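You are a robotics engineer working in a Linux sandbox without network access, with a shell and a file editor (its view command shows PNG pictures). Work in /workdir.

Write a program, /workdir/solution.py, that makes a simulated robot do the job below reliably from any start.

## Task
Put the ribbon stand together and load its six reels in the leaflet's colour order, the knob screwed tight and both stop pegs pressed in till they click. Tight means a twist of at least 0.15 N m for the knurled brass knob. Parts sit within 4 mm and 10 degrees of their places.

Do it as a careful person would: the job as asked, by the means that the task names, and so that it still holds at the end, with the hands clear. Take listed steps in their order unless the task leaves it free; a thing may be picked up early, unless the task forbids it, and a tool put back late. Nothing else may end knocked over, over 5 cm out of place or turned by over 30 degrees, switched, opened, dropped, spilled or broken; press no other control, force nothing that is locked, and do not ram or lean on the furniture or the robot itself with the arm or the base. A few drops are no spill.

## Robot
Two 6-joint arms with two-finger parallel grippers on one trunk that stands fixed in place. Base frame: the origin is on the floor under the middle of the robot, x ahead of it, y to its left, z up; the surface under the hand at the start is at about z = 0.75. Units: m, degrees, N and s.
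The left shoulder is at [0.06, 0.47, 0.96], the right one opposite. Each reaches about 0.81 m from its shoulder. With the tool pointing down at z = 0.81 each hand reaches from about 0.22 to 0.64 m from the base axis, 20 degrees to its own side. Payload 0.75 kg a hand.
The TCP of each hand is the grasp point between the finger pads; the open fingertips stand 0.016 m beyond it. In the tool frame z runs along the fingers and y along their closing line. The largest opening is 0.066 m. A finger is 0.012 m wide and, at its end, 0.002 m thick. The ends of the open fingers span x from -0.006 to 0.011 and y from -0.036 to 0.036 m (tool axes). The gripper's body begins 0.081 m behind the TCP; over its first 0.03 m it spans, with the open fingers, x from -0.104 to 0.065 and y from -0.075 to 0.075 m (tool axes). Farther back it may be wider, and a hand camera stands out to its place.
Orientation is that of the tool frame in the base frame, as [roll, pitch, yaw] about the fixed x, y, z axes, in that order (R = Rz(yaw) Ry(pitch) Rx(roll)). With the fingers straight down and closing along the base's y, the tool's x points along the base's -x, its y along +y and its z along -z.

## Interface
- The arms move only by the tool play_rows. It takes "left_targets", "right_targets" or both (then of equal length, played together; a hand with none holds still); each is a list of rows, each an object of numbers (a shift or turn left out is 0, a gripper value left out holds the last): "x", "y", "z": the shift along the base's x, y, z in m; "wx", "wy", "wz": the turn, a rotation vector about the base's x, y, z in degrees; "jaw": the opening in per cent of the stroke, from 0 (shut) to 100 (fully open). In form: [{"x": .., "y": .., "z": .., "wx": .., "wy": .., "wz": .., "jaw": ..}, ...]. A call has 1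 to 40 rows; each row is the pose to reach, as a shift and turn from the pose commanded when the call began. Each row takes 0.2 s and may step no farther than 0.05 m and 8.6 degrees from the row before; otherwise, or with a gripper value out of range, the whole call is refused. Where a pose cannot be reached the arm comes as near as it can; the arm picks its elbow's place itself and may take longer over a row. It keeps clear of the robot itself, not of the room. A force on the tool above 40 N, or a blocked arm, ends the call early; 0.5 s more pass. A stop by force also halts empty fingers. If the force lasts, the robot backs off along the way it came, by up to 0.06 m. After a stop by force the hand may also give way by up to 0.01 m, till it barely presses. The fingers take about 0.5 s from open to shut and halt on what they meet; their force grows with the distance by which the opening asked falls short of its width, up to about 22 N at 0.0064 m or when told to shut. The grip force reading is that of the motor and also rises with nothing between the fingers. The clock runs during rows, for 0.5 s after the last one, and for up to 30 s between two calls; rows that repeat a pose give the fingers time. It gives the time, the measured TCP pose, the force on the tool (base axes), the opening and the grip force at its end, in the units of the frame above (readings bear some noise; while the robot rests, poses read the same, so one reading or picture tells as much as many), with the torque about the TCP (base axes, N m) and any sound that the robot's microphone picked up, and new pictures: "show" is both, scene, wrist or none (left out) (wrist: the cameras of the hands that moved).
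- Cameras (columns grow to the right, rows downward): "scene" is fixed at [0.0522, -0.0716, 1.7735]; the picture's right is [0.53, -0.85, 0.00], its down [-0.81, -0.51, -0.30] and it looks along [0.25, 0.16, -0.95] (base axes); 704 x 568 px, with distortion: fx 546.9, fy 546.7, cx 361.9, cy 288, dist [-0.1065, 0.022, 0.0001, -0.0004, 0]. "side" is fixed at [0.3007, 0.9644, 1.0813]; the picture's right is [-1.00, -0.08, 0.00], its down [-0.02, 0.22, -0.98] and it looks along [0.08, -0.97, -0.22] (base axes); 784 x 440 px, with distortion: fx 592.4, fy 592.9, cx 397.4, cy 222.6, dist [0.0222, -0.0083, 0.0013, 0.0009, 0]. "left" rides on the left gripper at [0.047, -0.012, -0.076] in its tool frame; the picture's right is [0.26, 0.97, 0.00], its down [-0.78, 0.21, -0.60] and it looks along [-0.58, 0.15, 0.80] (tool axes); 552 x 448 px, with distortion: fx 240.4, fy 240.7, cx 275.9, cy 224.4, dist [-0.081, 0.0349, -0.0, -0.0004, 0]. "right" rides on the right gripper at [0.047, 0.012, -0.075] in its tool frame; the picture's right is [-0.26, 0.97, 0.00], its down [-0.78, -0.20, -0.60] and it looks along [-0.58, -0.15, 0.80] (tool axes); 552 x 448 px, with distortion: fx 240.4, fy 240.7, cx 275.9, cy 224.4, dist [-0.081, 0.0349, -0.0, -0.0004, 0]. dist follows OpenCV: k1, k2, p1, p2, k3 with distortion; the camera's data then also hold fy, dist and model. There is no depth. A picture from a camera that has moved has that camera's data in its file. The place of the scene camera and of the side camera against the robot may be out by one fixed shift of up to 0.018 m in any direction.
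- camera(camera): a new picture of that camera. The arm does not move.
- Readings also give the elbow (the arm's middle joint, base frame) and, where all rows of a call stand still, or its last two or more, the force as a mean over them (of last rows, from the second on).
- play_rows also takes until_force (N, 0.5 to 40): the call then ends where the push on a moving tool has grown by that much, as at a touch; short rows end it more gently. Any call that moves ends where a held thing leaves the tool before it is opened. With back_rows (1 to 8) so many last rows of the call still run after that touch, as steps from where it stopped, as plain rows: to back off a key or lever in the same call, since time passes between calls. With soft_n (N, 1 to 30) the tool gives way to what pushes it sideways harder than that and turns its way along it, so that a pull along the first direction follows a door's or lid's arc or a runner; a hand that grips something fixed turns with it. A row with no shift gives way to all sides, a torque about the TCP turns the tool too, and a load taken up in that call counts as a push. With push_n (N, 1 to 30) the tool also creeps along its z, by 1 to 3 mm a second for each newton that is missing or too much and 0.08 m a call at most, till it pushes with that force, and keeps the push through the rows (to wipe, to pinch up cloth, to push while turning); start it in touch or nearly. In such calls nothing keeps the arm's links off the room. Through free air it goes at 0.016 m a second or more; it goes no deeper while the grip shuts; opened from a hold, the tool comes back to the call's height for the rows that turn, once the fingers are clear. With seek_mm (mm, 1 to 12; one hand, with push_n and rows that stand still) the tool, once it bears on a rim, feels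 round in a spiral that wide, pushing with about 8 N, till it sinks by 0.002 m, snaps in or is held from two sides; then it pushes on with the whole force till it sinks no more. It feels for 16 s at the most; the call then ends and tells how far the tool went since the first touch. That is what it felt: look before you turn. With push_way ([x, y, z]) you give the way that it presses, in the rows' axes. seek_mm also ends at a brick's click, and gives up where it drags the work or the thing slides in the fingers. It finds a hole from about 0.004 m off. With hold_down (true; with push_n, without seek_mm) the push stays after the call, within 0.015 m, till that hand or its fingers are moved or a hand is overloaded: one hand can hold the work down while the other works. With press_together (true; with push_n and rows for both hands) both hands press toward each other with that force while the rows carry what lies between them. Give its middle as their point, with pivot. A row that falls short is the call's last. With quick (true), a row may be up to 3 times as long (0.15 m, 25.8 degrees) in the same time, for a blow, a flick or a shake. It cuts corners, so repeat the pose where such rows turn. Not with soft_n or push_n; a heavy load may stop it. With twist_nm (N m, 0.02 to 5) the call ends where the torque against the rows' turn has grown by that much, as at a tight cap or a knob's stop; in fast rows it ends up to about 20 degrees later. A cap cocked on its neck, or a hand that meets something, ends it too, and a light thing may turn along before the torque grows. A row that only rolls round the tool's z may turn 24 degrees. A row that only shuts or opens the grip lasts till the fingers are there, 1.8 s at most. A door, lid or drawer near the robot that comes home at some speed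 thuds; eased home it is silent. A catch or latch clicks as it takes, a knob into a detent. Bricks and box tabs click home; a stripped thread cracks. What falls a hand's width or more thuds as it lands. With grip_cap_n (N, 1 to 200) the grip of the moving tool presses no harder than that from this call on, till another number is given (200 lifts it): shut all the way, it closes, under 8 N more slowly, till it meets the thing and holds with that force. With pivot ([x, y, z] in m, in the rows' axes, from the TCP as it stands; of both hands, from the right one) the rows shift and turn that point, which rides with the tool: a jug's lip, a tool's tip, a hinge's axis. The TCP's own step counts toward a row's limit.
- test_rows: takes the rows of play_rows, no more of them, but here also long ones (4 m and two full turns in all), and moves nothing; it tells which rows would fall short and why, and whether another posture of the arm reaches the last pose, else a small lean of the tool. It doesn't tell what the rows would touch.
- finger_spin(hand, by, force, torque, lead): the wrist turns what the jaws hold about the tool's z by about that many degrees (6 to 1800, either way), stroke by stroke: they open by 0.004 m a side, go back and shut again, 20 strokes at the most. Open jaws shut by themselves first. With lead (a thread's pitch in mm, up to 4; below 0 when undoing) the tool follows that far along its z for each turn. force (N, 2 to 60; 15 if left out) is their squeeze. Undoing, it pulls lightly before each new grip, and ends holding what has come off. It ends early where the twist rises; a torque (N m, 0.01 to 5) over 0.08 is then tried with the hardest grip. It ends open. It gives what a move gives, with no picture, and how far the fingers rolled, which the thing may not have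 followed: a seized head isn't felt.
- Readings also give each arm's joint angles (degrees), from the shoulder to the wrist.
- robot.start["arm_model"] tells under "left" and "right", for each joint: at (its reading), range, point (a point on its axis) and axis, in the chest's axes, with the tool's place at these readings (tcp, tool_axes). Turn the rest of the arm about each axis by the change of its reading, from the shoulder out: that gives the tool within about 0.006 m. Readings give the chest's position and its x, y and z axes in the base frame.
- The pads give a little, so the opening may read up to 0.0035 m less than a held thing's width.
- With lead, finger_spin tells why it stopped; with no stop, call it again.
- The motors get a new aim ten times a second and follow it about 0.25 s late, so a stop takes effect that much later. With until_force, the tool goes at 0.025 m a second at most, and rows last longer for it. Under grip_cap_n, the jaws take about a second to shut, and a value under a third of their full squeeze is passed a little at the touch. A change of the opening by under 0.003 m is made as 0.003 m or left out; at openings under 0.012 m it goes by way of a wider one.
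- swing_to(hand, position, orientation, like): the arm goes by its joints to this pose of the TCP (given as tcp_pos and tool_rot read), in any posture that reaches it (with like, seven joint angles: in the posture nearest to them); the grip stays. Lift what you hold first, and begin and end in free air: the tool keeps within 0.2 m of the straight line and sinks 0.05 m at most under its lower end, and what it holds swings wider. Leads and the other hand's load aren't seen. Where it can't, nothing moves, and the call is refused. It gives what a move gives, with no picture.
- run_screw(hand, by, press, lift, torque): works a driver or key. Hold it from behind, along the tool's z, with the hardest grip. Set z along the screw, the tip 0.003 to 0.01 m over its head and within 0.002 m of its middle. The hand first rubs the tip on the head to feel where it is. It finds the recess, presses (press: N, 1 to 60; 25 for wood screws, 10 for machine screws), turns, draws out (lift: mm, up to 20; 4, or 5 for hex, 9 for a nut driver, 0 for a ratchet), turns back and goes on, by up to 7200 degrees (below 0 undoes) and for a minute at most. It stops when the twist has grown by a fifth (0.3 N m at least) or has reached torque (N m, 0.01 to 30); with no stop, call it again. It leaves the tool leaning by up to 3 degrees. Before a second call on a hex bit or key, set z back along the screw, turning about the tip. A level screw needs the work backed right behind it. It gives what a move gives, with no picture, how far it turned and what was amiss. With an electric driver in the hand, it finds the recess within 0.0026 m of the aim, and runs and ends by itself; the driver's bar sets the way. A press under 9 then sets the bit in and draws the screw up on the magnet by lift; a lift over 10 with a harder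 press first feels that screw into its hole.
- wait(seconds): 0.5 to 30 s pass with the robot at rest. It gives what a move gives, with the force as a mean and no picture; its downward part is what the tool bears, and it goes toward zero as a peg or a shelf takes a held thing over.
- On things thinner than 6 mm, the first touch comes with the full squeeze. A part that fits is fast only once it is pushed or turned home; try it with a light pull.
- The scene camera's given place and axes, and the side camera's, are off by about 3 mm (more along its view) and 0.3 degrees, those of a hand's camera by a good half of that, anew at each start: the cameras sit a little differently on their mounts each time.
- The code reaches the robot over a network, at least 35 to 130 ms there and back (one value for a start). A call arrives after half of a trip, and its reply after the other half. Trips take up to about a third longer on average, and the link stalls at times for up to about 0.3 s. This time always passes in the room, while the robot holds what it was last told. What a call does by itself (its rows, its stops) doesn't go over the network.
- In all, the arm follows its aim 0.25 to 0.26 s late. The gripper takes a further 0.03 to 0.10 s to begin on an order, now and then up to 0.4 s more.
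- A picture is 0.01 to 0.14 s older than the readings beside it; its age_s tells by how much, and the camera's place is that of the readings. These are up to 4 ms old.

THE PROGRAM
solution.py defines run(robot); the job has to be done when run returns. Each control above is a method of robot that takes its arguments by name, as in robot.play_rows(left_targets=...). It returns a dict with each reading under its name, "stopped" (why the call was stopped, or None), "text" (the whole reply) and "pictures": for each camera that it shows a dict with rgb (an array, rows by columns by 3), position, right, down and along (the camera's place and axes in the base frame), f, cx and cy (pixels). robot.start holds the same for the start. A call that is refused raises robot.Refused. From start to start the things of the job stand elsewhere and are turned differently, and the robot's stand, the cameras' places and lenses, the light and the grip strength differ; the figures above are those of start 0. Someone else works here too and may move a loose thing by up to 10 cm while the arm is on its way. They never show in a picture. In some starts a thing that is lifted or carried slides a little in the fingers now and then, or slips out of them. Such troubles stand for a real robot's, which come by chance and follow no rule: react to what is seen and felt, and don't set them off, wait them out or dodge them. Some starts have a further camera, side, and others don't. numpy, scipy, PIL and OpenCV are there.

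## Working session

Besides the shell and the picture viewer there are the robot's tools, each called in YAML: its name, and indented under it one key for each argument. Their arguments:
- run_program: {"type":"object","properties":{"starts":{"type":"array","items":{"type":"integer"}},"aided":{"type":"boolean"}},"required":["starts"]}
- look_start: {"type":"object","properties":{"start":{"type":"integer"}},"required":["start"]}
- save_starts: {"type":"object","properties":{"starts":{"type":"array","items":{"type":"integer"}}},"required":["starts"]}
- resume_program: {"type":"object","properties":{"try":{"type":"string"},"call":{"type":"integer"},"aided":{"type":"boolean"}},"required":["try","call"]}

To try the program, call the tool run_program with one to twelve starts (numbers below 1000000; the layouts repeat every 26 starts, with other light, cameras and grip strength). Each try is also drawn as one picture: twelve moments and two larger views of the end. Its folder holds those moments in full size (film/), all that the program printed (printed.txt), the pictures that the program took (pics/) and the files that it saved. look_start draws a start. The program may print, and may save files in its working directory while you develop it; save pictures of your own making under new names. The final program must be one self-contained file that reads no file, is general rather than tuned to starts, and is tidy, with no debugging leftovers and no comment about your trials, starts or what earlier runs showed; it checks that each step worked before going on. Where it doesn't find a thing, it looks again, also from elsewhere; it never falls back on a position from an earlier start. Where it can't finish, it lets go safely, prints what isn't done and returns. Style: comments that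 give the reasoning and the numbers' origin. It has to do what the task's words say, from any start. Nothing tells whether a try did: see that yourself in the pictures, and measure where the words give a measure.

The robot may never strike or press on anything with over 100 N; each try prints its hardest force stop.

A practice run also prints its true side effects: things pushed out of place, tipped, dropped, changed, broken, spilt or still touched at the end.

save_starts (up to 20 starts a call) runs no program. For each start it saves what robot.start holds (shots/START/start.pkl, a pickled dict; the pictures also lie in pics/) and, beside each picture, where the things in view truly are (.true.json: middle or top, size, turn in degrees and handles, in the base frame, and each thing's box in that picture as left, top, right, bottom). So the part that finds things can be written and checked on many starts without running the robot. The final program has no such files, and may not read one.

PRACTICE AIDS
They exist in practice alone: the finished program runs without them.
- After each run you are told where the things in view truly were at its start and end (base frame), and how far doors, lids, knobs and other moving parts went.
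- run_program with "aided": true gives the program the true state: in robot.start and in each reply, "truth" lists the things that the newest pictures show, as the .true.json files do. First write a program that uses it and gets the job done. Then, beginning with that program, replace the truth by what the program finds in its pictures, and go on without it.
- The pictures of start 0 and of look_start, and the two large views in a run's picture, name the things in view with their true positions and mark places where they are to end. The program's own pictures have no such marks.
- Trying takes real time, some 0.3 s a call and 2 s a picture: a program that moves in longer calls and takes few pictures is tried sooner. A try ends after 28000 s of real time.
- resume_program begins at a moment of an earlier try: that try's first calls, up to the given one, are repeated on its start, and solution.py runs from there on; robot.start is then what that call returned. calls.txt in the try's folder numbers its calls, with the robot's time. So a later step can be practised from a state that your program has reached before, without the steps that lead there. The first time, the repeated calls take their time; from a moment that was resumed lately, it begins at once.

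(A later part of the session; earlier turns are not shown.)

run_program:
  starts: [324,325,326,327,328,329,330,331,332,333,334,335]

```text
start 324: the program ran to its end; ended at 1236 s after 812 calls; force stops 0; side effects: none; picture: runs/066_start324/film.png
truly, at the start (base frame, m): ribbon stand base middle [0.544, -0.016, 0.82], turned 114.0 degrees; cross bar middle [0.297, 0.112, 0.758], turned -82.0 degrees; purple ribbon reel middle [0.501, 0.265, 0.762], turned 163.0 degrees; blue ribbon reel middle [0.524, 0.174, 0.762], turned 57.0 degrees; green ribbon reel middle [0.393, -0.139, 0.762], turned -179.0 degrees; yellow ribbon reel middle [0.347, 0.345, 0.762], turned 52.0 degrees; pink ribbon reel middle [0.397, 0.176, 0.762], turned 35.0 degrees; red ribbon reel middle [0.592, -0.229, 0.762], turned 165.0 degrees; knurled brass knob middle [0.299, -0.239, 0.758], turned -109.0 degrees; stop peg middle [0.516, -0.172, 0.756], turned 66.0 degrees; stop peg middle [0.46, -0.212, 0.756], turned 72.0 degrees; peg block middle [0.4, -0.025, 0.758], turned -90.0 degrees; spacer strip middle [0.42, -0.4, 0.754], turned -88.0 degrees; spacer strip middle [0.42, -0.453, 0.754], turned -91.0 degrees; purple album page middle [0.595, -0.39, 0.77], turned -89.0 degrees; spacer strip middle [0.42, -0.506, 0.754], turned -89.0 degrees
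truly, at the end (base frame, m): ribbon stand base middle [0.388, 0.167, 0.82], turned 99.0 degrees; cross bar middle [0.388, 0.167, 0.873], turned -81.0 degrees; purple ribbon reel middle [0.4, 0.088, 0.871], turned 9.0 degrees; blue ribbon reel middle [0.396, 0.113, 0.871], turned 9.0 degrees; green ribbon reel middle [0.392, 0.138, 0.872], turned 9.0 degrees; yellow ribbon reel middle [0.384, 0.193, 0.872], turned 2.0 degrees; pink ribbon reel middle [0.38, 0.22, 0.872], turned -171.0 degrees; red ribbon reel middle [0.376, 0.245, 0.872], turned 9.0 degrees; knurled brass knob middle [0.388, 0.167, 0.889], turned -81.0 degrees; stop peg middle [0.372, 0.27, 0.881], turned 75.0 degrees; stop peg middle [0.404, 0.064, 0.881], turned -75.0 degrees; teal t-shirt middle [0.463, 0.502, 0.772], its own corners (two of the hem, then the upper outer ends) [[0.411, 0.495, 0.755], [0.43, 0.503, 0.752], [0.5, 0.445, 0.751], [0.378, 0.58, 0.751]], the middle of its top edge [0.51, 0.546, 0.752], 23% lying open; spacer strip middle [0.42, -0.559, 0.754], turned -92.0 degrees; spacer strip middle [0.42, -0.506, 0.754], turned -89.0 degrees; album back board middle [0.42, -0.7, 0.788], turned -90.0 degrees; spacer strip middle [0.42, -0.453, 0.754], turned -91.0 degrees
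cross bar: the pink reel is not where it was
Done: the stand is together, loaded and pegged.

start 325: the program ran to its end; ended at 984 s after 643 calls; force stops 0; side effects: none; picture: runs/066_start325/film.png
truly, at the start (base frame, m): ribbon stand base middle [0.449, 0.12, 0.82], turned -98.0 degrees; cross bar middle [0.271, 0.085, 0.758], turned 108.0 degrees; purple ribbon reel middle [0.302, 0.291, 0.762], turned 132.0 degrees; blue ribbon reel middle [0.521, 0.436, 0.762], turned -2.0 degrees; green ribbon reel middle [0.477, -0.083, 0.762], turned 178.0 degrees; yellow ribbon reel middle [0.528, 0.304, 0.762], turned -8.0 degrees; pink ribbon reel middle [0.287, -0.154, 0.762], turned 77.0 degrees; red ribbon reel middle [0.388, -0.176, 0.762], turned -8.0 degrees; knurled brass knob middle [0.417, -0.076, 0.758], turned 102.0 degrees; stop peg middle [0.277, 0.36, 0.756], turned -144.0 degrees; stop peg middle [0.555, 0.066, 0.756], turned -70.0 degrees; peg block middle [0.35, 0.025, 0.758], turned -90.0 degrees; spacer strip middle [0.37, -0.35, 0.754], turned -88.0 degrees; ribbon stand leaflet middle [0.692, 0.093, 0.883], turned -90.0 degrees; spacer strip middle [0.37, -0.403, 0.754], turned -91.0 degrees; purple album page middle [0.545, -0.34, 0.77], turned -89.0 degrees
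truly, at the end (base frame, m): ribbon stand base middle [0.454, 0.117, 0.82], turned -101.0 degrees; cross bar middle [0.453, 0.116, 0.873], turned 78.0 degrees; purple ribbon reel middle [0.47, 0.195, 0.871], turned 168.0 degrees; blue ribbon reel middle [0.465, 0.17, 0.871], turned -12.0 degrees; green ribbon reel middle [0.459, 0.145, 0.871], turned 168.0 degrees; yellow ribbon reel middle [0.448, 0.089, 0.872], turned 168.0 degrees; pink ribbon reel middle [0.442, 0.063, 0.872], turned 168.0 degrees; red ribbon reel middle [0.437, 0.038, 0.872], turned -65.0 degrees; knurled brass knob middle [0.454, 0.117, 0.889], turned 154.0 degrees; stop peg middle [0.475, 0.218, 0.881], turned 74.0 degrees; stop peg middle [0.555, 0.066, 0.756], turned -70.0 degrees; teal t-shirt middle [0.412, 0.552, 0.772], its own corners (two of the hem, then the upper outer ends) [[0.361, 0.545, 0.755], [0.38, 0.554, 0.752], [0.45, 0.495, 0.751], [0.328, 0.63, 0.751]], the middle of its top edge [0.46, 0.597, 0.752], 23% lying open; album back board middle [0.37, -0.65, 0.788], turned -90.0 degrees; spacer strip middle [0.37, -0.509, 0.754], turned -92.0 degrees; spacer strip middle [0.37, -0.456, 0.754], turned -89.0 degrees; spacer strip middle [0.37, -0.403, 0.754], turned -91.0 degrees
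second stop peg: no hand can get at the stop peg
second stop peg: no hand can get at the stop peg
second stop peg: no hand can get at the stop peg
second stop peg: no hand can get at the stop peg
second stop peg: no hand can get at the stop peg
second stop peg: no hand can get at the stop peg
second stop peg: no hand can get at the stop peg
gave up at: second stop peg
Not done: second stop peg, checking the reels' places

start 326: the program ran to its end; ended at 1145 s after 750 calls; force stops 0; side effects: none; picture: runs/066_start326/film.png
truly, at the start (base frame, m): ribbon stand base middle [0.413, 0.027, 0.82], turned -88.0 degrees; cross bar middle [0.23, 0.034, 0.758], turned -104.0 degrees; purple ribbon reel middle [0.305, 0.281, 0.762], turned 25.0 degrees; blue ribbon reel middle [0.445, 0.207, 0.762], turned -152.0 degrees; green ribbon reel middle [0.23, -0.153, 0.762], turned -104.0 degrees; yellow ribbon reel middle [0.466, 0.378, 0.762], turned 157.0 degrees; pink ribbon reel middle [0.367, -0.175, 0.762], turned -165.0 degrees; red ribbon reel middle [0.347, -0.263, 0.762], turned -92.0 degrees; knurled brass knob middle [0.253, 0.41, 0.758], turned 137.0 degrees; stop peg middle [0.293, -0.182, 0.756], turned 142.0 degrees; stop peg middle [0.436, -0.111, 0.756], turned -9.0 degrees; peg block middle [0.3, -0.025, 0.758], turned -90.0 degrees; ribbon stand leaflet middle [0.616, -0.042, 0.883], turned -96.0 degrees; teal t-shirt middle [0.363, 0.502, 0.772], its own corners (two of the hem, then the upper outer ends) [[0.311, 0.495, 0.755], [0.33, 0.503, 0.752], [0.4, 0.445, 0.751], [0.278, 0.58, 0.751]], the middle of its top edge [0.41, 0.546, 0.752], 23% lying open
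truly, at the end (base frame, m): ribbon stand base middle [0.405, 0.056, 0.82], turned -93.0 degrees; cross bar middle [0.404, 0.056, 0.873], turned -93.0 degrees; purple ribbon reel middle [0.409, 0.135, 0.872], turned -3.0 degrees; blue ribbon reel middle [0.407, 0.109, 0.872], turned -3.0 degrees; green ribbon reel middle [0.406, 0.084, 0.872], turned -3.0 degrees; yellow ribbon reel middle [0.403, 0.027, 0.871], turned 10.0 degrees; pink ribbon reel middle [0.401, 0.001, 0.871], turned -3.0 degrees; red ribbon reel middle [0.4, -0.023, 0.871], turned 177.0 degrees; knurled brass knob middle [0.405, 0.056, 0.889], turned 31.0 degrees; stop peg middle [0.41, 0.16, 0.881], turned 84.0 degrees; stop peg middle [0.399, -0.048, 0.881], turned -84.0 degrees; teal t-shirt middle [0.363, 0.502, 0.772], its own corners (two of the hem, then the upper outer ends) [[0.311, 0.495, 0.755], [0.33, 0.503, 0.752], [0.4, 0.445, 0.751], [0.278, 0.58, 0.751]], the middle of its top edge [0.41, 0.546, 0.752], 23% lying open; spacer strip middle [0.32, -0.559, 0.754], turned -92.0 degrees; spacer strip middle [0.32, -0.506, 0.754], turned -89.0 degrees; album back board middle [0.32, -0.7, 0.788], turned -90.0 degrees; white album page middle [0.495, -0.545, 0.77], turned -92.0 degrees
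Done: the stand is together, loaded and pegged.

start 327: the program ran to its end; ended at 1086 s after 724 calls; force stops 0; side effects: none; picture: runs/066_start327/film.png
truly, at the start (base frame, m): ribbon stand base middle [0.448, -0.02, 0.82], turned -98.0 degrees; cross bar middle [0.277, -0.025, 0.758], turned -102.0 degrees; purple ribbon reel middle [0.482, 0.296, 0.762], turned -141.0 degrees; blue ribbon reel middle [0.321, 0.267, 0.762], turned -92.0 degrees; green ribbon reel middle [0.352, -0.223, 0.762], turned -11.0 degrees; yellow ribbon reel middle [0.448, 0.204, 0.762], turned -129.0 degrees; pink ribbon reel middle [0.27, -0.213, 0.762], turned 167.0 degrees; red ribbon reel middle [0.517, -0.236, 0.762], turned -119.0 degrees; knurled brass knob middle [0.452, 0.121, 0.758], turned -161.0 degrees; stop peg middle [0.38, 0.132, 0.756], turned 66.0 degrees; stop peg middle [0.476, -0.159, 0.756], turned 162.0 degrees; peg block middle [0.35, -0.075, 0.758], turned -90.0 degrees; ribbon stand leaflet middle [0.697, -0.007, 0.883], turned -91.0 degrees; teal t-shirt middle [0.412, 0.452, 0.772], its own corners (two of the hem, then the upper outer ends) [[0.361, 0.445, 0.755], [0.38, 0.453, 0.752], [0.45, 0.395, 0.751], [0.328, 0.53, 0.751]], the middle of its top edge [0.46, 0.496, 0.752], 23% lying open; spacer strip middle [0.37, -0.45, 0.754], turned -88.0 degrees
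truly, at the end (base frame, m): ribbon stand base middle [0.436, -0.073, 0.82], turned -110.0 degrees; cross bar middle [0.436, -0.073, 0.873], turned -110.0 degrees; purple ribbon reel middle [0.465, 0.003, 0.871], turned -20.0 degrees; blue ribbon reel middle [0.456, -0.022, 0.872], turned -20.0 degrees; green ribbon reel middle [0.446, -0.047, 0.872], turned 160.0 degrees; yellow ribbon reel middle [0.427, -0.1, 0.871], turned -20.0 degrees; pink ribbon reel middle [0.418, -0.124, 0.871], turned -20.0 degrees; red ribbon reel middle [0.409, -0.148, 0.871], turned -20.0 degrees; knurled brass knob middle [0.436, -0.073, 0.889], turned 134.0 degrees; stop peg middle [0.473, 0.024, 0.881], turned 64.0 degrees; stop peg middle [0.4, -0.171, 0.881], turned -130.0 degrees; spacer strip middle [0.37, -0.556, 0.754], turned -89.0 degrees; spacer strip middle [0.37, -0.609, 0.754], turned -92.0 degrees; spacer strip middle [0.37, -0.503, 0.754], turned -91.0 degrees; teal t-shirt middle [0.412, 0.452, 0.772], its own corners (two of the hem, then the upper outer ends) [[0.361, 0.445, 0.755], [0.38, 0.453, 0.752], [0.45, 0.395, 0.751], [0.328, 0.53, 0.751]], the middle of its top edge [0.46, 0.496, 0.752], 23% lying open; spacer strip middle [0.37, -0.45, 0.754], turned -88.0 degrees
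Done: the stand is together, loaded and pegged.

start 328: the program ran to its end; ended at 1125 s after 763 calls; force stops 0; side effects: none; picture: runs/066_start328/film.png
truly, at the start (base frame, m): ribbon stand base middle [0.499, 0.046, 0.82], turned 82.0 degrees; cross bar middle [0.241, 0.062, 0.758], turned -89.0 degrees; purple ribbon reel middle [0.359, 0.211, 0.762], turned -70.0 degrees; blue ribbon reel middle [0.352, 0.357, 0.762], turned -152.0 degrees; green ribbon reel middle [0.316, -0.215, 0.762], turned 20.0 degrees; yellow ribbon reel middle [0.503, 0.266, 0.762], turned 101.0 degrees; pink ribbon reel middle [0.513, -0.116, 0.762], turned 57.0 degrees; red ribbon reel middle [0.4, -0.126, 0.762], turned -69.0 degrees; knurled brass knob middle [0.421, 0.191, 0.758], turned -176.0 degrees; stop peg middle [0.383, 0.111, 0.756], turned -60.0 degrees; stop peg middle [0.337, 0.099, 0.756], turned -166.0 degrees; peg block middle [0.35, -0.025, 0.758], turned -90.0 degrees; spacer strip middle [0.37, -0.4, 0.754], turned -88.0 degrees; ribbon stand leaflet middle [0.68, 0.033, 0.883], turned -90.0 degrees; spacer strip middle [0.37, -0.453, 0.754], turned -91.0 degrees; purple album page middle [0.545, -0.39, 0.77], turned -89.0 degrees
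truly, at the end (base frame, m): ribbon stand base middle [0.469, 0.123, 0.82], turned 73.0 degrees; cross bar middle [0.469, 0.123, 0.873], turned 73.0 degrees; purple ribbon reel middle [0.445, 0.046, 0.872], turned 72.0 degrees; blue ribbon reel middle [0.453, 0.071, 0.872], turned -17.0 degrees; green ribbon reel middle [0.46, 0.095, 0.872], turned -17.0 degrees; yellow ribbon reel middle [0.478, 0.151, 0.871], turned 79.0 degrees; pink ribbon reel middle [0.485, 0.174, 0.871], turned -17.0 degrees; red ribbon reel middle [0.493, 0.199, 0.871], turned -100.0 degrees; knurled brass knob middle [0.469, 0.123, 0.889], turned 157.0 degrees; stop peg middle [0.5, 0.222, 0.881], turned 80.0 degrees; stop peg middle [0.438, 0.024, 0.881], turned -100.0 degrees; teal t-shirt middle [0.413, 0.502, 0.772], its own corners (two of the hem, then the upper outer ends) [[0.361, 0.495, 0.755], [0.38, 0.503, 0.752], [0.45, 0.445, 0.751], [0.328, 0.58, 0.751]], the middle of its top edge [0.46, 0.546, 0.752], 23% lying open; spacer strip middle [0.37, -0.559, 0.754], turned -92.0 degrees; spacer strip middle [0.37, -0.506, 0.754], turned -89.0 degrees; album back board middle [0.37, -0.7, 0.788], turned -90.0 degrees; spacer strip middle [0.37, -0.453, 0.754], turned -91.0 degrees
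Done: the stand is together, loaded and pegged.

start 329: the program ran to its end; ended at 1161 s after 766 calls; force stops 0; side effects: none; picture: runs/066_start329/film.png
truly, at the start (base frame, m): ribbon stand base middle [0.516, -0.002, 0.82], turned -99.0 degrees; cross bar middle [0.41, 0.001, 0.758], turned 89.0 degrees; purple ribbon reel middle [0.359, 0.269, 0.762], turned 13.0 degrees; blue ribbon reel middle [0.4, 0.17, 0.762], turned 17.0 degrees; green ribbon reel middle [0.364, -0.175, 0.762], turned 81.0 degrees; yellow ribbon reel middle [0.443, 0.308, 0.762], turned -90.0 degrees; pink ribbon reel middle [0.284, -0.057, 0.762], turned -178.0 degrees; red ribbon reel middle [0.542, -0.173, 0.762], turned 126.0 degrees; knurled brass knob middle [0.458, 0.241, 0.758], turned -162.0 degrees; stop peg middle [0.533, 0.261, 0.756], turned -72.0 degrees; stop peg middle [0.525, 0.141, 0.756], turned 119.0 degrees; peg block middle [0.35, 0.025, 0.758], turned -90.0 degrees; spacer strip middle [0.37, -0.35, 0.754], turned -88.0 degrees; spacer strip middle [0.37, -0.403, 0.754], turned -91.0 degrees; purple album page middle [0.545, -0.34, 0.77], turned -89.0 degrees; spacer strip middle [0.37, -0.456, 0.754], turned -89.0 degrees
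truly, at the end (base frame, m): ribbon stand base middle [0.43, -0.091, 0.82], turned -99.0 degrees; cross bar middle [0.43, -0.09, 0.873], turned 81.0 degrees; purple ribbon reel middle [0.442, -0.011, 0.872], turned 171.0 degrees; blue ribbon reel middle [0.438, -0.037, 0.872], turned 167.0 degrees; green ribbon reel middle [0.434, -0.063, 0.872], turned -9.0 degrees; yellow ribbon reel middle [0.425, -0.119, 0.872], turned -16.0 degrees; pink ribbon reel middle [0.421, -0.145, 0.872], turned -9.0 degrees; red ribbon reel middle [0.417, -0.17, 0.872], turned -9.0 degrees; knurled brass knob middle [0.43, -0.091, 0.889], turned 24.0 degrees; stop peg middle [0.414, -0.193, 0.881], turned -78.0 degrees; stop peg middle [0.446, 0.012, 0.881], turned 73.0 degrees; teal t-shirt middle [0.413, 0.552, 0.772], its own corners (two of the hem, then the upper outer ends) [[0.361, 0.545, 0.755], [0.38, 0.553, 0.752], [0.45, 0.495, 0.751], [0.328, 0.63, 0.751]], the middle of its top edge [0.46, 0.596, 0.752], 23% lying open; album back board middle [0.37, -0.65, 0.788], turned -90.0 degrees; spacer strip middle [0.37, -0.509, 0.754], turned -92.0 degrees; spacer strip middle [0.37, -0.456, 0.754], turned -89.0 degrees; spacer strip middle [0.37, -0.403, 0.754], turned -91.0 degrees
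knob: the knob is not where it was
Done: the stand is together, loaded and pegged.

start 330: the program ran to its end; ended at 1189 s after 779 calls; force stops 0; side effects: none; picture: runs/066_start330/film.png
truly, at the start (base frame, m): ribbon stand base middle [0.534, -0.028, 0.82], turned -4.0 degrees; cross bar middle [0.3, -0.049, 0.758], turned 75.0 degrees; purple ribbon reel middle [0.392, 0.131, 0.762], turned 119.0 degrees; blue ribbon reel middle [0.563, 0.086, 0.762], turned 151.0 degrees; green ribbon reel middle [0.313, -0.269, 0.762], turned -33.0 degrees; yellow ribbon reel middle [0.576, 0.198, 0.762], turned 129.0 degrees; pink ribbon reel middle [0.417, -0.245, 0.762], turned 174.0 degrees; red ribbon reel middle [0.604, -0.301, 0.762], turned -124.0 degrees; knurled brass knob middle [0.384, -0.029, 0.758], turned -20.0 degrees; stop peg middle [0.371, -0.37, 0.756], turned 20.0 degrees; stop peg middle [0.481, -0.117, 0.756], turned -176.0 degrees; peg block middle [0.4, -0.125, 0.758], turned -90.0 degrees; spacer strip middle [0.42, -0.5, 0.754], turned -88.0 degrees; spacer strip middle [0.42, -0.553, 0.754], turned -91.0 degrees; purple album page middle [0.595, -0.49, 0.77], turned -89.0 degrees; teal t-shirt middle [0.462, 0.402, 0.772], its own corners (two of the hem, then the upper outer ends) [[0.411, 0.395, 0.755], [0.43, 0.403, 0.752], [0.5, 0.345, 0.751], [0.378, 0.48, 0.751]], the middle of its top edge [0.51, 0.446, 0.752], 23% lying open
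truly, at the end (base frame, m): ribbon stand base middle [0.458, 0.13, 0.82], turned -101.0 degrees; cross bar middle [0.457, 0.13, 0.873], turned 78.0 degrees; purple ribbon reel middle [0.473, 0.208, 0.871], turned 168.0 degrees; blue ribbon reel middle [0.468, 0.182, 0.871], turned -12.0 degrees; green ribbon reel middle [0.463, 0.158, 0.871], turned 168.0 degrees; yellow ribbon reel middle [0.451, 0.101, 0.872], turned -12.0 degrees; pink ribbon reel middle [0.446, 0.077, 0.872], turned -12.0 degrees; red ribbon reel middle [0.441, 0.052, 0.872], turned -6.0 degrees; knurled brass knob middle [0.458, 0.13, 0.889], turned 159.0 degrees; stop peg middle [0.436, 0.028, 0.881], turned -104.0 degrees; stop peg middle [0.478, 0.232, 0.881], turned 86.0 degrees; spacer strip middle [0.42, -0.553, 0.754], turned -91.0 degrees; spacer strip middle [0.42, -0.606, 0.754], turned -89.0 degrees; spacer strip middle [0.42, -0.5, 0.754], turned -88.0 degrees; spacer strip middle [0.42, -0.659, 0.754], turned -92.0 degrees; teal t-shirt middle [0.462, 0.402, 0.772], its own corners (two of the hem, then the upper outer ends) [[0.411, 0.395, 0.755], [0.43, 0.403, 0.752], [0.5, 0.345, 0.751], [0.378, 0.48, 0.751]], the middle of its top edge [0.51, 0.446, 0.752], 23% lying open
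Done: the stand is together, loaded and pegged.

start 331: the program ran to its end; ended at 1037 s after 705 calls; force stops 0; side effects: none; picture: runs/066_start331/film.png
truly, at the start (base frame, m): ribbon stand base middle [0.552, 0.092, 0.82], turned -90.0 degrees; cross bar middle [0.55, 0.325, 0.758], turned 98.0 degrees; purple ribbon reel middle [0.464, 0.296, 0.762], turned -122.0 degrees; blue ribbon reel middle [0.331, 0.347, 0.762], turned 128.0 degrees; green ribbon reel middle [0.307, -0.135, 0.762], turned -165.0 degrees; yellow ribbon reel middle [0.304, 0.259, 0.762], turned -23.0 degrees; pink ribbon reel middle [0.317, 0.024, 0.762], turned -55.0 degrees; red ribbon reel middle [0.468, -0.098, 0.762], turned -120.0 degrees; knurled brass knob middle [0.283, 0.131, 0.758], turned 143.0 degrees; stop peg middle [0.572, -0.089, 0.756], turned 16.0 degrees; stop peg middle [0.383, 0.121, 0.756], turned -169.0 degrees; peg block middle [0.4, 0.025, 0.758], turned -90.0 degrees; teal t-shirt middle [0.463, 0.552, 0.772], its own corners (two of the hem, then the upper outer ends) [[0.411, 0.545, 0.755], [0.43, 0.553, 0.752], [0.5, 0.495, 0.751], [0.378, 0.63, 0.751]], the middle of its top edge [0.51, 0.596, 0.752], 23% lying open; spacer strip middle [0.42, -0.35, 0.754], turned -88.0 degrees
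truly, at the end (base frame, m): ribbon stand base middle [0.481, 0.12, 0.82], turned -94.0 degrees; cross bar middle [0.48, 0.12, 0.873], turned 85.0 degrees; purple ribbon reel middle [0.487, 0.2, 0.872], turned -5.0 degrees; blue ribbon reel middle [0.485, 0.174, 0.872], turned 175.0 degrees; green ribbon reel middle [0.483, 0.147, 0.872], turned -5.0 degrees; yellow ribbon reel middle [0.478, 0.091, 0.872], turned -5.0 degrees; pink ribbon reel middle [0.476, 0.066, 0.872], turned 175.0 degrees; red ribbon reel middle [0.474, 0.04, 0.872], turned 175.0 degrees; knurled brass knob middle [0.481, 0.12, 0.889], turned 138.0 degrees; stop peg middle [0.472, 0.016, 0.881], turned -64.0 degrees; stop peg middle [0.489, 0.224, 0.881], turned 83.0 degrees; teal t-shirt middle [0.463, 0.552, 0.772], its own corners (two of the hem, then the upper outer ends) [[0.411, 0.545, 0.755], [0.43, 0.553, 0.752], [0.5, 0.495, 0.751], [0.378, 0.63, 0.751]], the middle of its top edge [0.51, 0.596, 0.752], 23% lying open; album back board middle [0.42, -0.65, 0.788], turned -90.0 degrees; spacer strip middle [0.42, -0.509, 0.754], turned -92.0 degrees; spacer strip middle [0.42, -0.456, 0.754], turned -89.0 degrees; spacer strip middle [0.42, -0.403, 0.754], turned -91.0 degrees
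Done: the stand is together, loaded and pegged.

start 332: the program ran to its end; ended at 1395 s after 980 calls; force stops 0; side effects: none; picture: runs/066_start332/film.png
truly, at the start (base frame, m): ribbon stand base middle [0.526, 0.354, 0.82], turned -96.0 degrees; cross bar middle [0.28, -0.056, 0.758], turned 104.0 degrees; purple ribbon reel middle [0.478, 0.164, 0.762], turned 55.0 degrees; blue ribbon reel middle [0.341, 0.343, 0.762], turned 31.0 degrees; green ribbon reel middle [0.462, 0.029, 0.762], turned 100.0 degrees; yellow ribbon reel middle [0.367, 0.158, 0.762], turned 16.0 degrees; pink ribbon reel middle [0.406, -0.081, 0.762], turned -102.0 degrees; red ribbon reel middle [0.533, -0.155, 0.762], turned 125.0 degrees; knurled brass knob middle [0.391, -0.183, 0.758], turned -86.0 degrees; stop peg middle [0.558, -0.014, 0.756], turned -117.0 degrees; stop peg middle [0.476, -0.067, 0.756], turned -125.0 degrees; peg block middle [0.35, 0.025, 0.758], turned -90.0 degrees; spacer strip middle [0.37, -0.35, 0.754], turned -88.0 degrees; ribbon stand leaflet middle [0.699, 0.08, 0.883], turned -90.0 degrees; purple album page middle [0.545, -0.34, 0.77], turned -89.0 degrees; spacer strip middle [0.37, -0.403, 0.754], turned -91.0 degrees
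truly, at the end (base frame, m): ribbon stand base middle [0.346, 0.343, 0.82], turned -111.0 degrees; cross bar middle [0.347, 0.343, 0.873], turned 69.0 degrees; purple ribbon reel middle [0.376, 0.418, 0.871], turned 159.0 degrees; blue ribbon reel middle [0.367, 0.395, 0.872], turned 159.0 degrees; green ribbon reel middle [0.357, 0.369, 0.872], turned 159.0 degrees; yellow ribbon reel middle [0.336, 0.317, 0.872], turned -21.0 degrees; pink ribbon reel middle [0.327, 0.292, 0.872], turned 159.0 degrees; red ribbon reel middle [0.318, 0.268, 0.872], turned -21.0 degrees; knurled brass knob middle [0.346, 0.343, 0.889], turned -45.0 degrees; stop peg middle [0.309, 0.246, 0.882], turned -105.0 degrees; stop peg middle [0.384, 0.44, 0.882], turned 71.0 degrees; teal t-shirt middle [0.412, 0.552, 0.772], its own corners (two of the hem, then the upper outer ends) [[0.361, 0.545, 0.755], [0.38, 0.554, 0.752], [0.45, 0.495, 0.751], [0.328, 0.63, 0.751]], the middle of its top edge [0.46, 0.597, 0.752], 23% lying open; album back board middle [0.37, -0.65, 0.788], turned -90.0 degrees; spacer strip middle [0.37, -0.509, 0.754], turned -92.0 degrees; spacer strip middle [0.37, -0.456, 0.754], turned -89.0 degrees; spacer strip middle [0.37, -0.403, 0.754], turned -91.0 degrees
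blue reel: the blue reel does not go onto the bar
second stop peg: the stop peg does not go on
Done: the stand is together, loaded and pegged.

start 333: the program ran to its end; ended at 960 s after 649 calls; force stops 0; side effects: none; picture: runs/066_start333/film.png
truly, at the start (base frame, m): ribbon stand base middle [0.485, 0.083, 0.82], turned -89.0 degrees; cross bar middle [0.297, 0.144, 0.758], turned -97.0 degrees; purple ribbon reel middle [0.594, 0.386, 0.762], turned 56.0 degrees; blue ribbon reel middle [0.369, 0.455, 0.762], turned 12.0 degrees; green ribbon reel middle [0.31, -0.082, 0.762], turned -126.0 degrees; yellow ribbon reel middle [0.415, 0.361, 0.762], turned 62.0 degrees; pink ribbon reel middle [0.468, -0.088, 0.762], turned 110.0 degrees; red ribbon reel middle [0.59, -0.13, 0.762], turned -162.0 degrees; knurled brass knob middle [0.39, 0.222, 0.758], turned -116.0 degrees; stop peg middle [0.487, 0.31, 0.756], turned -160.0 degrees; stop peg middle [0.622, 0.176, 0.756], turned -27.0 degrees; peg block middle [0.4, 0.075, 0.758], turned -90.0 degrees; spacer strip middle [0.42, -0.3, 0.754], turned -88.0 degrees; spacer strip middle [0.42, -0.353, 0.754], turned -91.0 degrees; purple album page middle [0.595, -0.29, 0.77], turned -89.0 degrees; spacer strip middle [0.42, -0.406, 0.754], turned -89.0 degrees
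truly, at the end (base frame, m): ribbon stand base middle [0.486, 0.144, 0.82], turned -99.0 degrees; cross bar middle [0.486, 0.144, 0.873], turned -100.0 degrees; purple ribbon reel middle [0.499, 0.222, 0.872], turned -10.0 degrees; blue ribbon reel middle [0.495, 0.198, 0.872], turned -10.0 degrees; green ribbon reel middle [0.491, 0.171, 0.872], turned -10.0 degrees; yellow ribbon reel middle [0.482, 0.116, 0.871], turned 170.0 degrees; pink ribbon reel middle [0.477, 0.091, 0.871], turned 64.0 degrees; red ribbon reel middle [0.473, 0.066, 0.872], turned 170.0 degrees; knurled brass knob middle [0.486, 0.144, 0.889], turned -32.0 degrees; stop peg middle [0.503, 0.247, 0.881], turned 88.0 degrees; stop peg middle [0.6, 0.081, 0.757], turned 118.0 degrees; teal t-shirt middle [0.462, 0.602, 0.772], its own corners (two of the hem, then the upper outer ends) [[0.411, 0.595, 0.755], [0.43, 0.604, 0.752], [0.5, 0.545, 0.751], [0.378, 0.68, 0.751]], the middle of its top edge [0.51, 0.647, 0.752], 23% lying open; album back board middle [0.42, -0.6, 0.788], turned -90.0 degrees; spacer strip middle [0.42, -0.459, 0.754], turned -92.0 degrees; spacer strip middle [0.42, -0.406, 0.754], turned -89.0 degrees; blue album page middle [0.595, -0.6, 0.77], turned -88.0 degrees
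second stop peg: the stop peg is not where it was
second stop peg: no hand can get at the stop peg
second stop peg: no hand can get at the stop peg
second stop peg: no hand can get at the stop peg
second stop peg: no hand can get at the stop peg
second stop peg: no hand can get at the stop peg
second stop peg: no hand can get at the stop peg
gave up at: second stop peg
Not done: second stop peg, checking the reels' places

start 334: the program ran to its end; ended at 1139 s after 776 calls; force stops 0; side effects: none; picture: runs/066_start334/film.png
truly, at the start (base frame, m): ribbon stand base middle [0.496, -0.02, 0.82], turned -70.0 degrees; cross bar middle [0.285, -0.05, 0.758], turned 101.0 degrees; purple ribbon reel middle [0.269, 0.312, 0.762], turned 38.0 degrees; blue ribbon reel middle [0.36, 0.246, 0.762], turned -58.0 degrees; green ribbon reel middle [0.501, -0.254, 0.762], turned -59.0 degrees; yellow ribbon reel middle [0.487, 0.249, 0.762], turned 101.0 degrees; pink ribbon reel middle [0.396, -0.275, 0.762], turned -44.0 degrees; red ribbon reel middle [0.373, -0.181, 0.762], turned -8.0 degrees; knurled brass knob middle [0.422, 0.143, 0.758], turned -61.0 degrees; stop peg middle [0.529, 0.132, 0.756], turned 111.0 degrees; stop peg middle [0.319, -0.256, 0.756], turned 134.0 degrees; peg block middle [0.35, -0.075, 0.758], turned -90.0 degrees; teal t-shirt middle [0.412, 0.452, 0.772], its own corners (two of the hem, then the upper outer ends) [[0.361, 0.445, 0.755], [0.38, 0.453, 0.752], [0.45, 0.395, 0.751], [0.328, 0.53, 0.751]], the middle of its top edge [0.46, 0.496, 0.752], 23% lying open; ribbon stand leaflet middle [0.699, -0.02, 0.883], turned -90.0 degrees; spacer strip middle [0.37, -0.45, 0.754], turned -88.0 degrees
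truly, at the end (base frame, m): ribbon stand base middle [0.416, 0.066, 0.82], turned -79.0 degrees; cross bar middle [0.416, 0.067, 0.873], turned 101.0 degrees; purple ribbon reel middle [0.402, 0.146, 0.872], turned 11.0 degrees; blue ribbon reel middle [0.407, 0.119, 0.872], turned -170.0 degrees; green ribbon reel middle [0.411, 0.095, 0.872], turned -170.0 degrees; yellow ribbon reel middle [0.421, 0.04, 0.872], turned -169.0 degrees; pink ribbon reel middle [0.426, 0.013, 0.872], turned -169.0 degrees; red ribbon reel middle [0.431, -0.012, 0.872], turned -169.0 degrees; knurled brass knob middle [0.416, 0.066, 0.889], turned -102.0 degrees; stop peg middle [0.397, 0.169, 0.881], turned 97.0 degrees; stop peg middle [0.435, -0.035, 0.881], turned -88.0 degrees; spacer strip middle [0.37, -0.556, 0.754], turned -89.0 degrees; spacer strip middle [0.37, -0.609, 0.754], turned -92.0 degrees; spacer strip middle [0.37, -0.503, 0.754], turned -91.0 degrees; teal t-shirt middle [0.412, 0.452, 0.772], its own corners (two of the hem, then the upper outer ends) [[0.361, 0.445, 0.755], [0.38, 0.453, 0.752], [0.45, 0.395, 0.751], [0.328, 0.53, 0.751]], the middle of its top edge [0.46, 0.496, 0.752], 23% lying open; spacer strip middle [0.37, -0.45, 0.754], turned -88.0 degrees
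yellow reel: the yellow reel can't be made out in the fingers
yellow reel: the yellow reel is not where it was
Done: the stand is together, loaded and pegged.

start 335: the program ran to its end; ended at 1132 s after 776 calls; force stops 0; side effects: none; picture: runs/066_start335/film.png
truly, at the start (base frame, m): ribbon stand base middle [0.425, 0.09, 0.82], turned -91.0 degrees; cross bar middle [0.216, 0.118, 0.758], turned -101.0 degrees; purple ribbon reel middle [0.301, 0.185, 0.762], turned -126.0 degrees; blue ribbon reel middle [0.336, 0.401, 0.762], turned 145.0 degrees; green ribbon reel middle [0.488, -0.069, 0.762], turned -148.0 degrees; yellow ribbon reel middle [0.313, 0.294, 0.762], turned 117.0 degrees; pink ribbon reel middle [0.265, -0.122, 0.762], turned 19.0 degrees; red ribbon reel middle [0.447, -0.177, 0.762], turned -9.0 degrees; knurled brass knob middle [0.406, -0.067, 0.758], turned 24.0 degrees; stop peg middle [0.284, -0.056, 0.756], turned 158.0 degrees; stop peg middle [0.207, -0.198, 0.756], turned -86.0 degrees; peg block middle [0.3, 0.025, 0.758], turned -90.0 degrees; ribbon stand leaflet middle [0.65, 0.112, 0.883], turned -89.0 degrees; purple album page middle [0.495, -0.34, 0.77], turned -89.0 degrees; spacer strip middle [0.32, -0.35, 0.754], turned -88.0 degrees; spacer strip middle [0.32, -0.403, 0.754], turned -91.0 degrees
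truly, at the end (base frame, m): ribbon stand base middle [0.437, 0.086, 0.82], turned -98.0 degrees; cross bar middle [0.436, 0.086, 0.873], turned 81.0 degrees; purple ribbon reel middle [0.448, 0.166, 0.871], turned -9.0 degrees; blue ribbon reel middle [0.444, 0.139, 0.872], turned 171.0 degrees; green ribbon reel middle [0.44, 0.114, 0.872], turned 171.0 degrees; yellow ribbon reel middle [0.432, 0.058, 0.872], turned 171.0 degrees; pink ribbon reel middle [0.428, 0.033, 0.872], turned 171.0 degrees; red ribbon reel middle [0.424, 0.007, 0.872], turned 174.0 degrees; knurled brass knob middle [0.437, 0.086, 0.889], turned -131.0 degrees; stop peg middle [0.452, 0.189, 0.881], turned 78.0 degrees; stop peg middle [0.421, -0.016, 0.881], turned -81.0 degrees; teal t-shirt middle [0.362, 0.552, 0.772], its own corners (two of the hem, then the upper outer ends) [[0.311, 0.545, 0.755], [0.33, 0.554, 0.752], [0.4, 0.495, 0.751], [0.278, 0.63, 0.751]], the middle of its top edge [0.41, 0.597, 0.752], 23% lying open; album back board middle [0.32, -0.65, 0.788], turned -90.0 degrees; spacer strip middle [0.32, -0.509, 0.754], turned -92.0 degrees; spacer strip middle [0.32, -0.456, 0.754], turned -89.0 degrees; blue album page middle [0.495, -0.65, 0.77], turned -88.0 degrees
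Done: the stand is together, loaded and pegged.
```

```bash
cd /workdir; wc -l src/*; cat dev/build.sh; grep -n "^def \|^class \|    def " src/*.py | cut -c1-150 | sed 's/^src\///' | awk -F: '{printf "%s:%s:%s\n",$1,$2,$3}' | sed 's/    def / ./; s/(.*//' | tr '\n' ' ' | sed 's/[a-z]_[a-z]*\.py://g' | fold -w 200
```

```text
   172 src/a_geom.py
   373 src/b_fit.py
   274 src/c_parts.py
   235 src/d_find.py
   422 src/e_arm.py
   338 src/f_cell.py
   225 src/g_plan.py
   202 src/h_hand.py
   486 src/i_job.py
    17 src/z_main.py
  2744 total
#!/bin/bash
cd /workdir
cat src/[a-z]_*.py "$@" > solution.py
python3 -m py_compile solution.py && wc -l solution.py
32:def vec 36:def norm 40:def unit 44:def wrap 48:def heading 52:def bearing 56:def angle_between 60:def rot 64:def rotvec 68:def about 80:def turn_onto 85:def pose 92:def inv 96:def apply 100:def shi
fted 104:def turned 110:def between 115:def gap 120:def frame 139:def shoulder 143:def forward 154:def inverse 159: .arccos 4:class Picture 7: .__init__ 17: .showing 25: .slopes 31: .project 43: .rays
 48: .sample 52: .shows 66:def colour_step 84:class Shape 87: .__init__ 92: ._add 96: ._between 100: ._around 107: .box 119: .rod 131: .ring 137: .line 141: .patch 147: .distance 159: .size 163: .appa
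rent 168: .balls 179: .spans 200: .hides 207: .edges 238:class Group 241: .__init__ 247: .spans 252: .edges 266:def visible_edges 293:def edge_profiles 303:def twist 308:class Fit 311: .__init__ 315:d
ef fit_shape 355:def slide_search 18:def stand_shape 30:def bar_shape 42:def reel_shape 51:def knob_shape 56:def peg_shape 62:def block_shape 79:def on_finger 83:def finger_outline 97:def finger_mask 
123:class Hold 126: .near 131:def tool_turn 136:class Rest 143: .__init__ 147: .at 150: .taken 165: .rolls 239:class Thing 242: .__init__ 251: .known 255: .pose 258: .put 261: .lose 264: .rides 267: .
levelled 271: .yaw 14:def cell_of 19:def top_view 28:def table_colour 35:def tones 40:def likeness 49:def greyness 54:def bare_cells 62:def table_top 72:def rectangle 78:def blobs 96:def covered 106:d
ef fit_part 126:def fit_thing 141:def colour_match 151:def shows_hole 159:def ribbon_place 175:def search 202:def leaflet_shape 212:def read_leaflet 4:class Trouble 8:class Refusal 12:class Obstacles 
15: .__init__ 18: .clearance 27: .crowding 42:def gripper_balls 53:def moved_balls 70:class Arm 71: .__init__ 83: .read 93: .tool 97: .pose 100: .margins 110: .posture 114: .balls 121: .off_platform 1
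26: .strain 146: .band 157: .aims 168: .play 184: .swing 199: .relax 203: .follow 219: .line 228: .glide 235: .jacobian 241: .stroke 253: .settle 283: .feel 295: .press 307: .set_jaw 310: .roll 320: .
withdraw 326: .route 328:     .room 333:     .clear 341:     .raised 346:     .ascent 357:     .options 378: .travel 394: .look 400: .place 405: .find_mount 13:class Moved 17:class Cell 18: .__init__ 
36: .call 47: .known 52: .held 55: .obstacles 60: .loose 64: .travel 69: .park 73: .move 84: .scene_picture 92: .tour 104: .find 106:     .look 127: .survey 145: .measure_reels 157: .map_table 166: .r
equire 168:     .wanting 184: .calibrate 213: .landmarks 231: .adjust 238:     .misses 252:     .residuals 268: .watch 293: .check_rest 295:     .merit 309: .check_grip 316: .measure_hold 14:def stud_
way 21:def end_way 27:def reel_way 31:def peg_way 42:class Planner 43: .__init__ 48: .way_costs 53: .best_turn 58: .assembly 62: .grasp_costs 69: .grasps 80: .best_few 83: .onward 89: .site_costs 98: 
.lay_down 124: .fetch 135: .work_costs 146: .stand_run 192: .stand_grid 216: .gaps 4:class Handler 5: .__init__ 8: .grip 13:     .tool 16:     .cost 41: .pick 52: .roll_over 64: .slide_stand 81: .put_
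down 85:     .tool 100: .let_go 105: .set_down 115: .lay_aside 125: .fetch 160: .free 173: .place_stand 193: .clear_round_stand 18:class Job 19: .steps 29: .sight 38: .sight_end 52: .seen_on_stand 60:
 .best_hand 66: .feel_in 74:     .tool 77:     .height 98: .onto_stud 103:     .tool 119: .fit_bar 146: .fit_knob 168: .screw_knob 179: .regrip 196: .wind 214: .tighten 236: .load_reel 250: .thread_re
el 254:     .tool 275: .push_reel 280:     .tool 284:     .put 287:     .measure 316: .check_reels 330: .slide_reel 351: .fit_peg 354:     .cost 365: .start_peg 370:     .tool 392: .pads_on_head 400: 
.press_home 410: .press_peg 416:     .tool 432: .recover 445: .attempt 454: .prepare 474: .do 478: .finish 1:def run 
```

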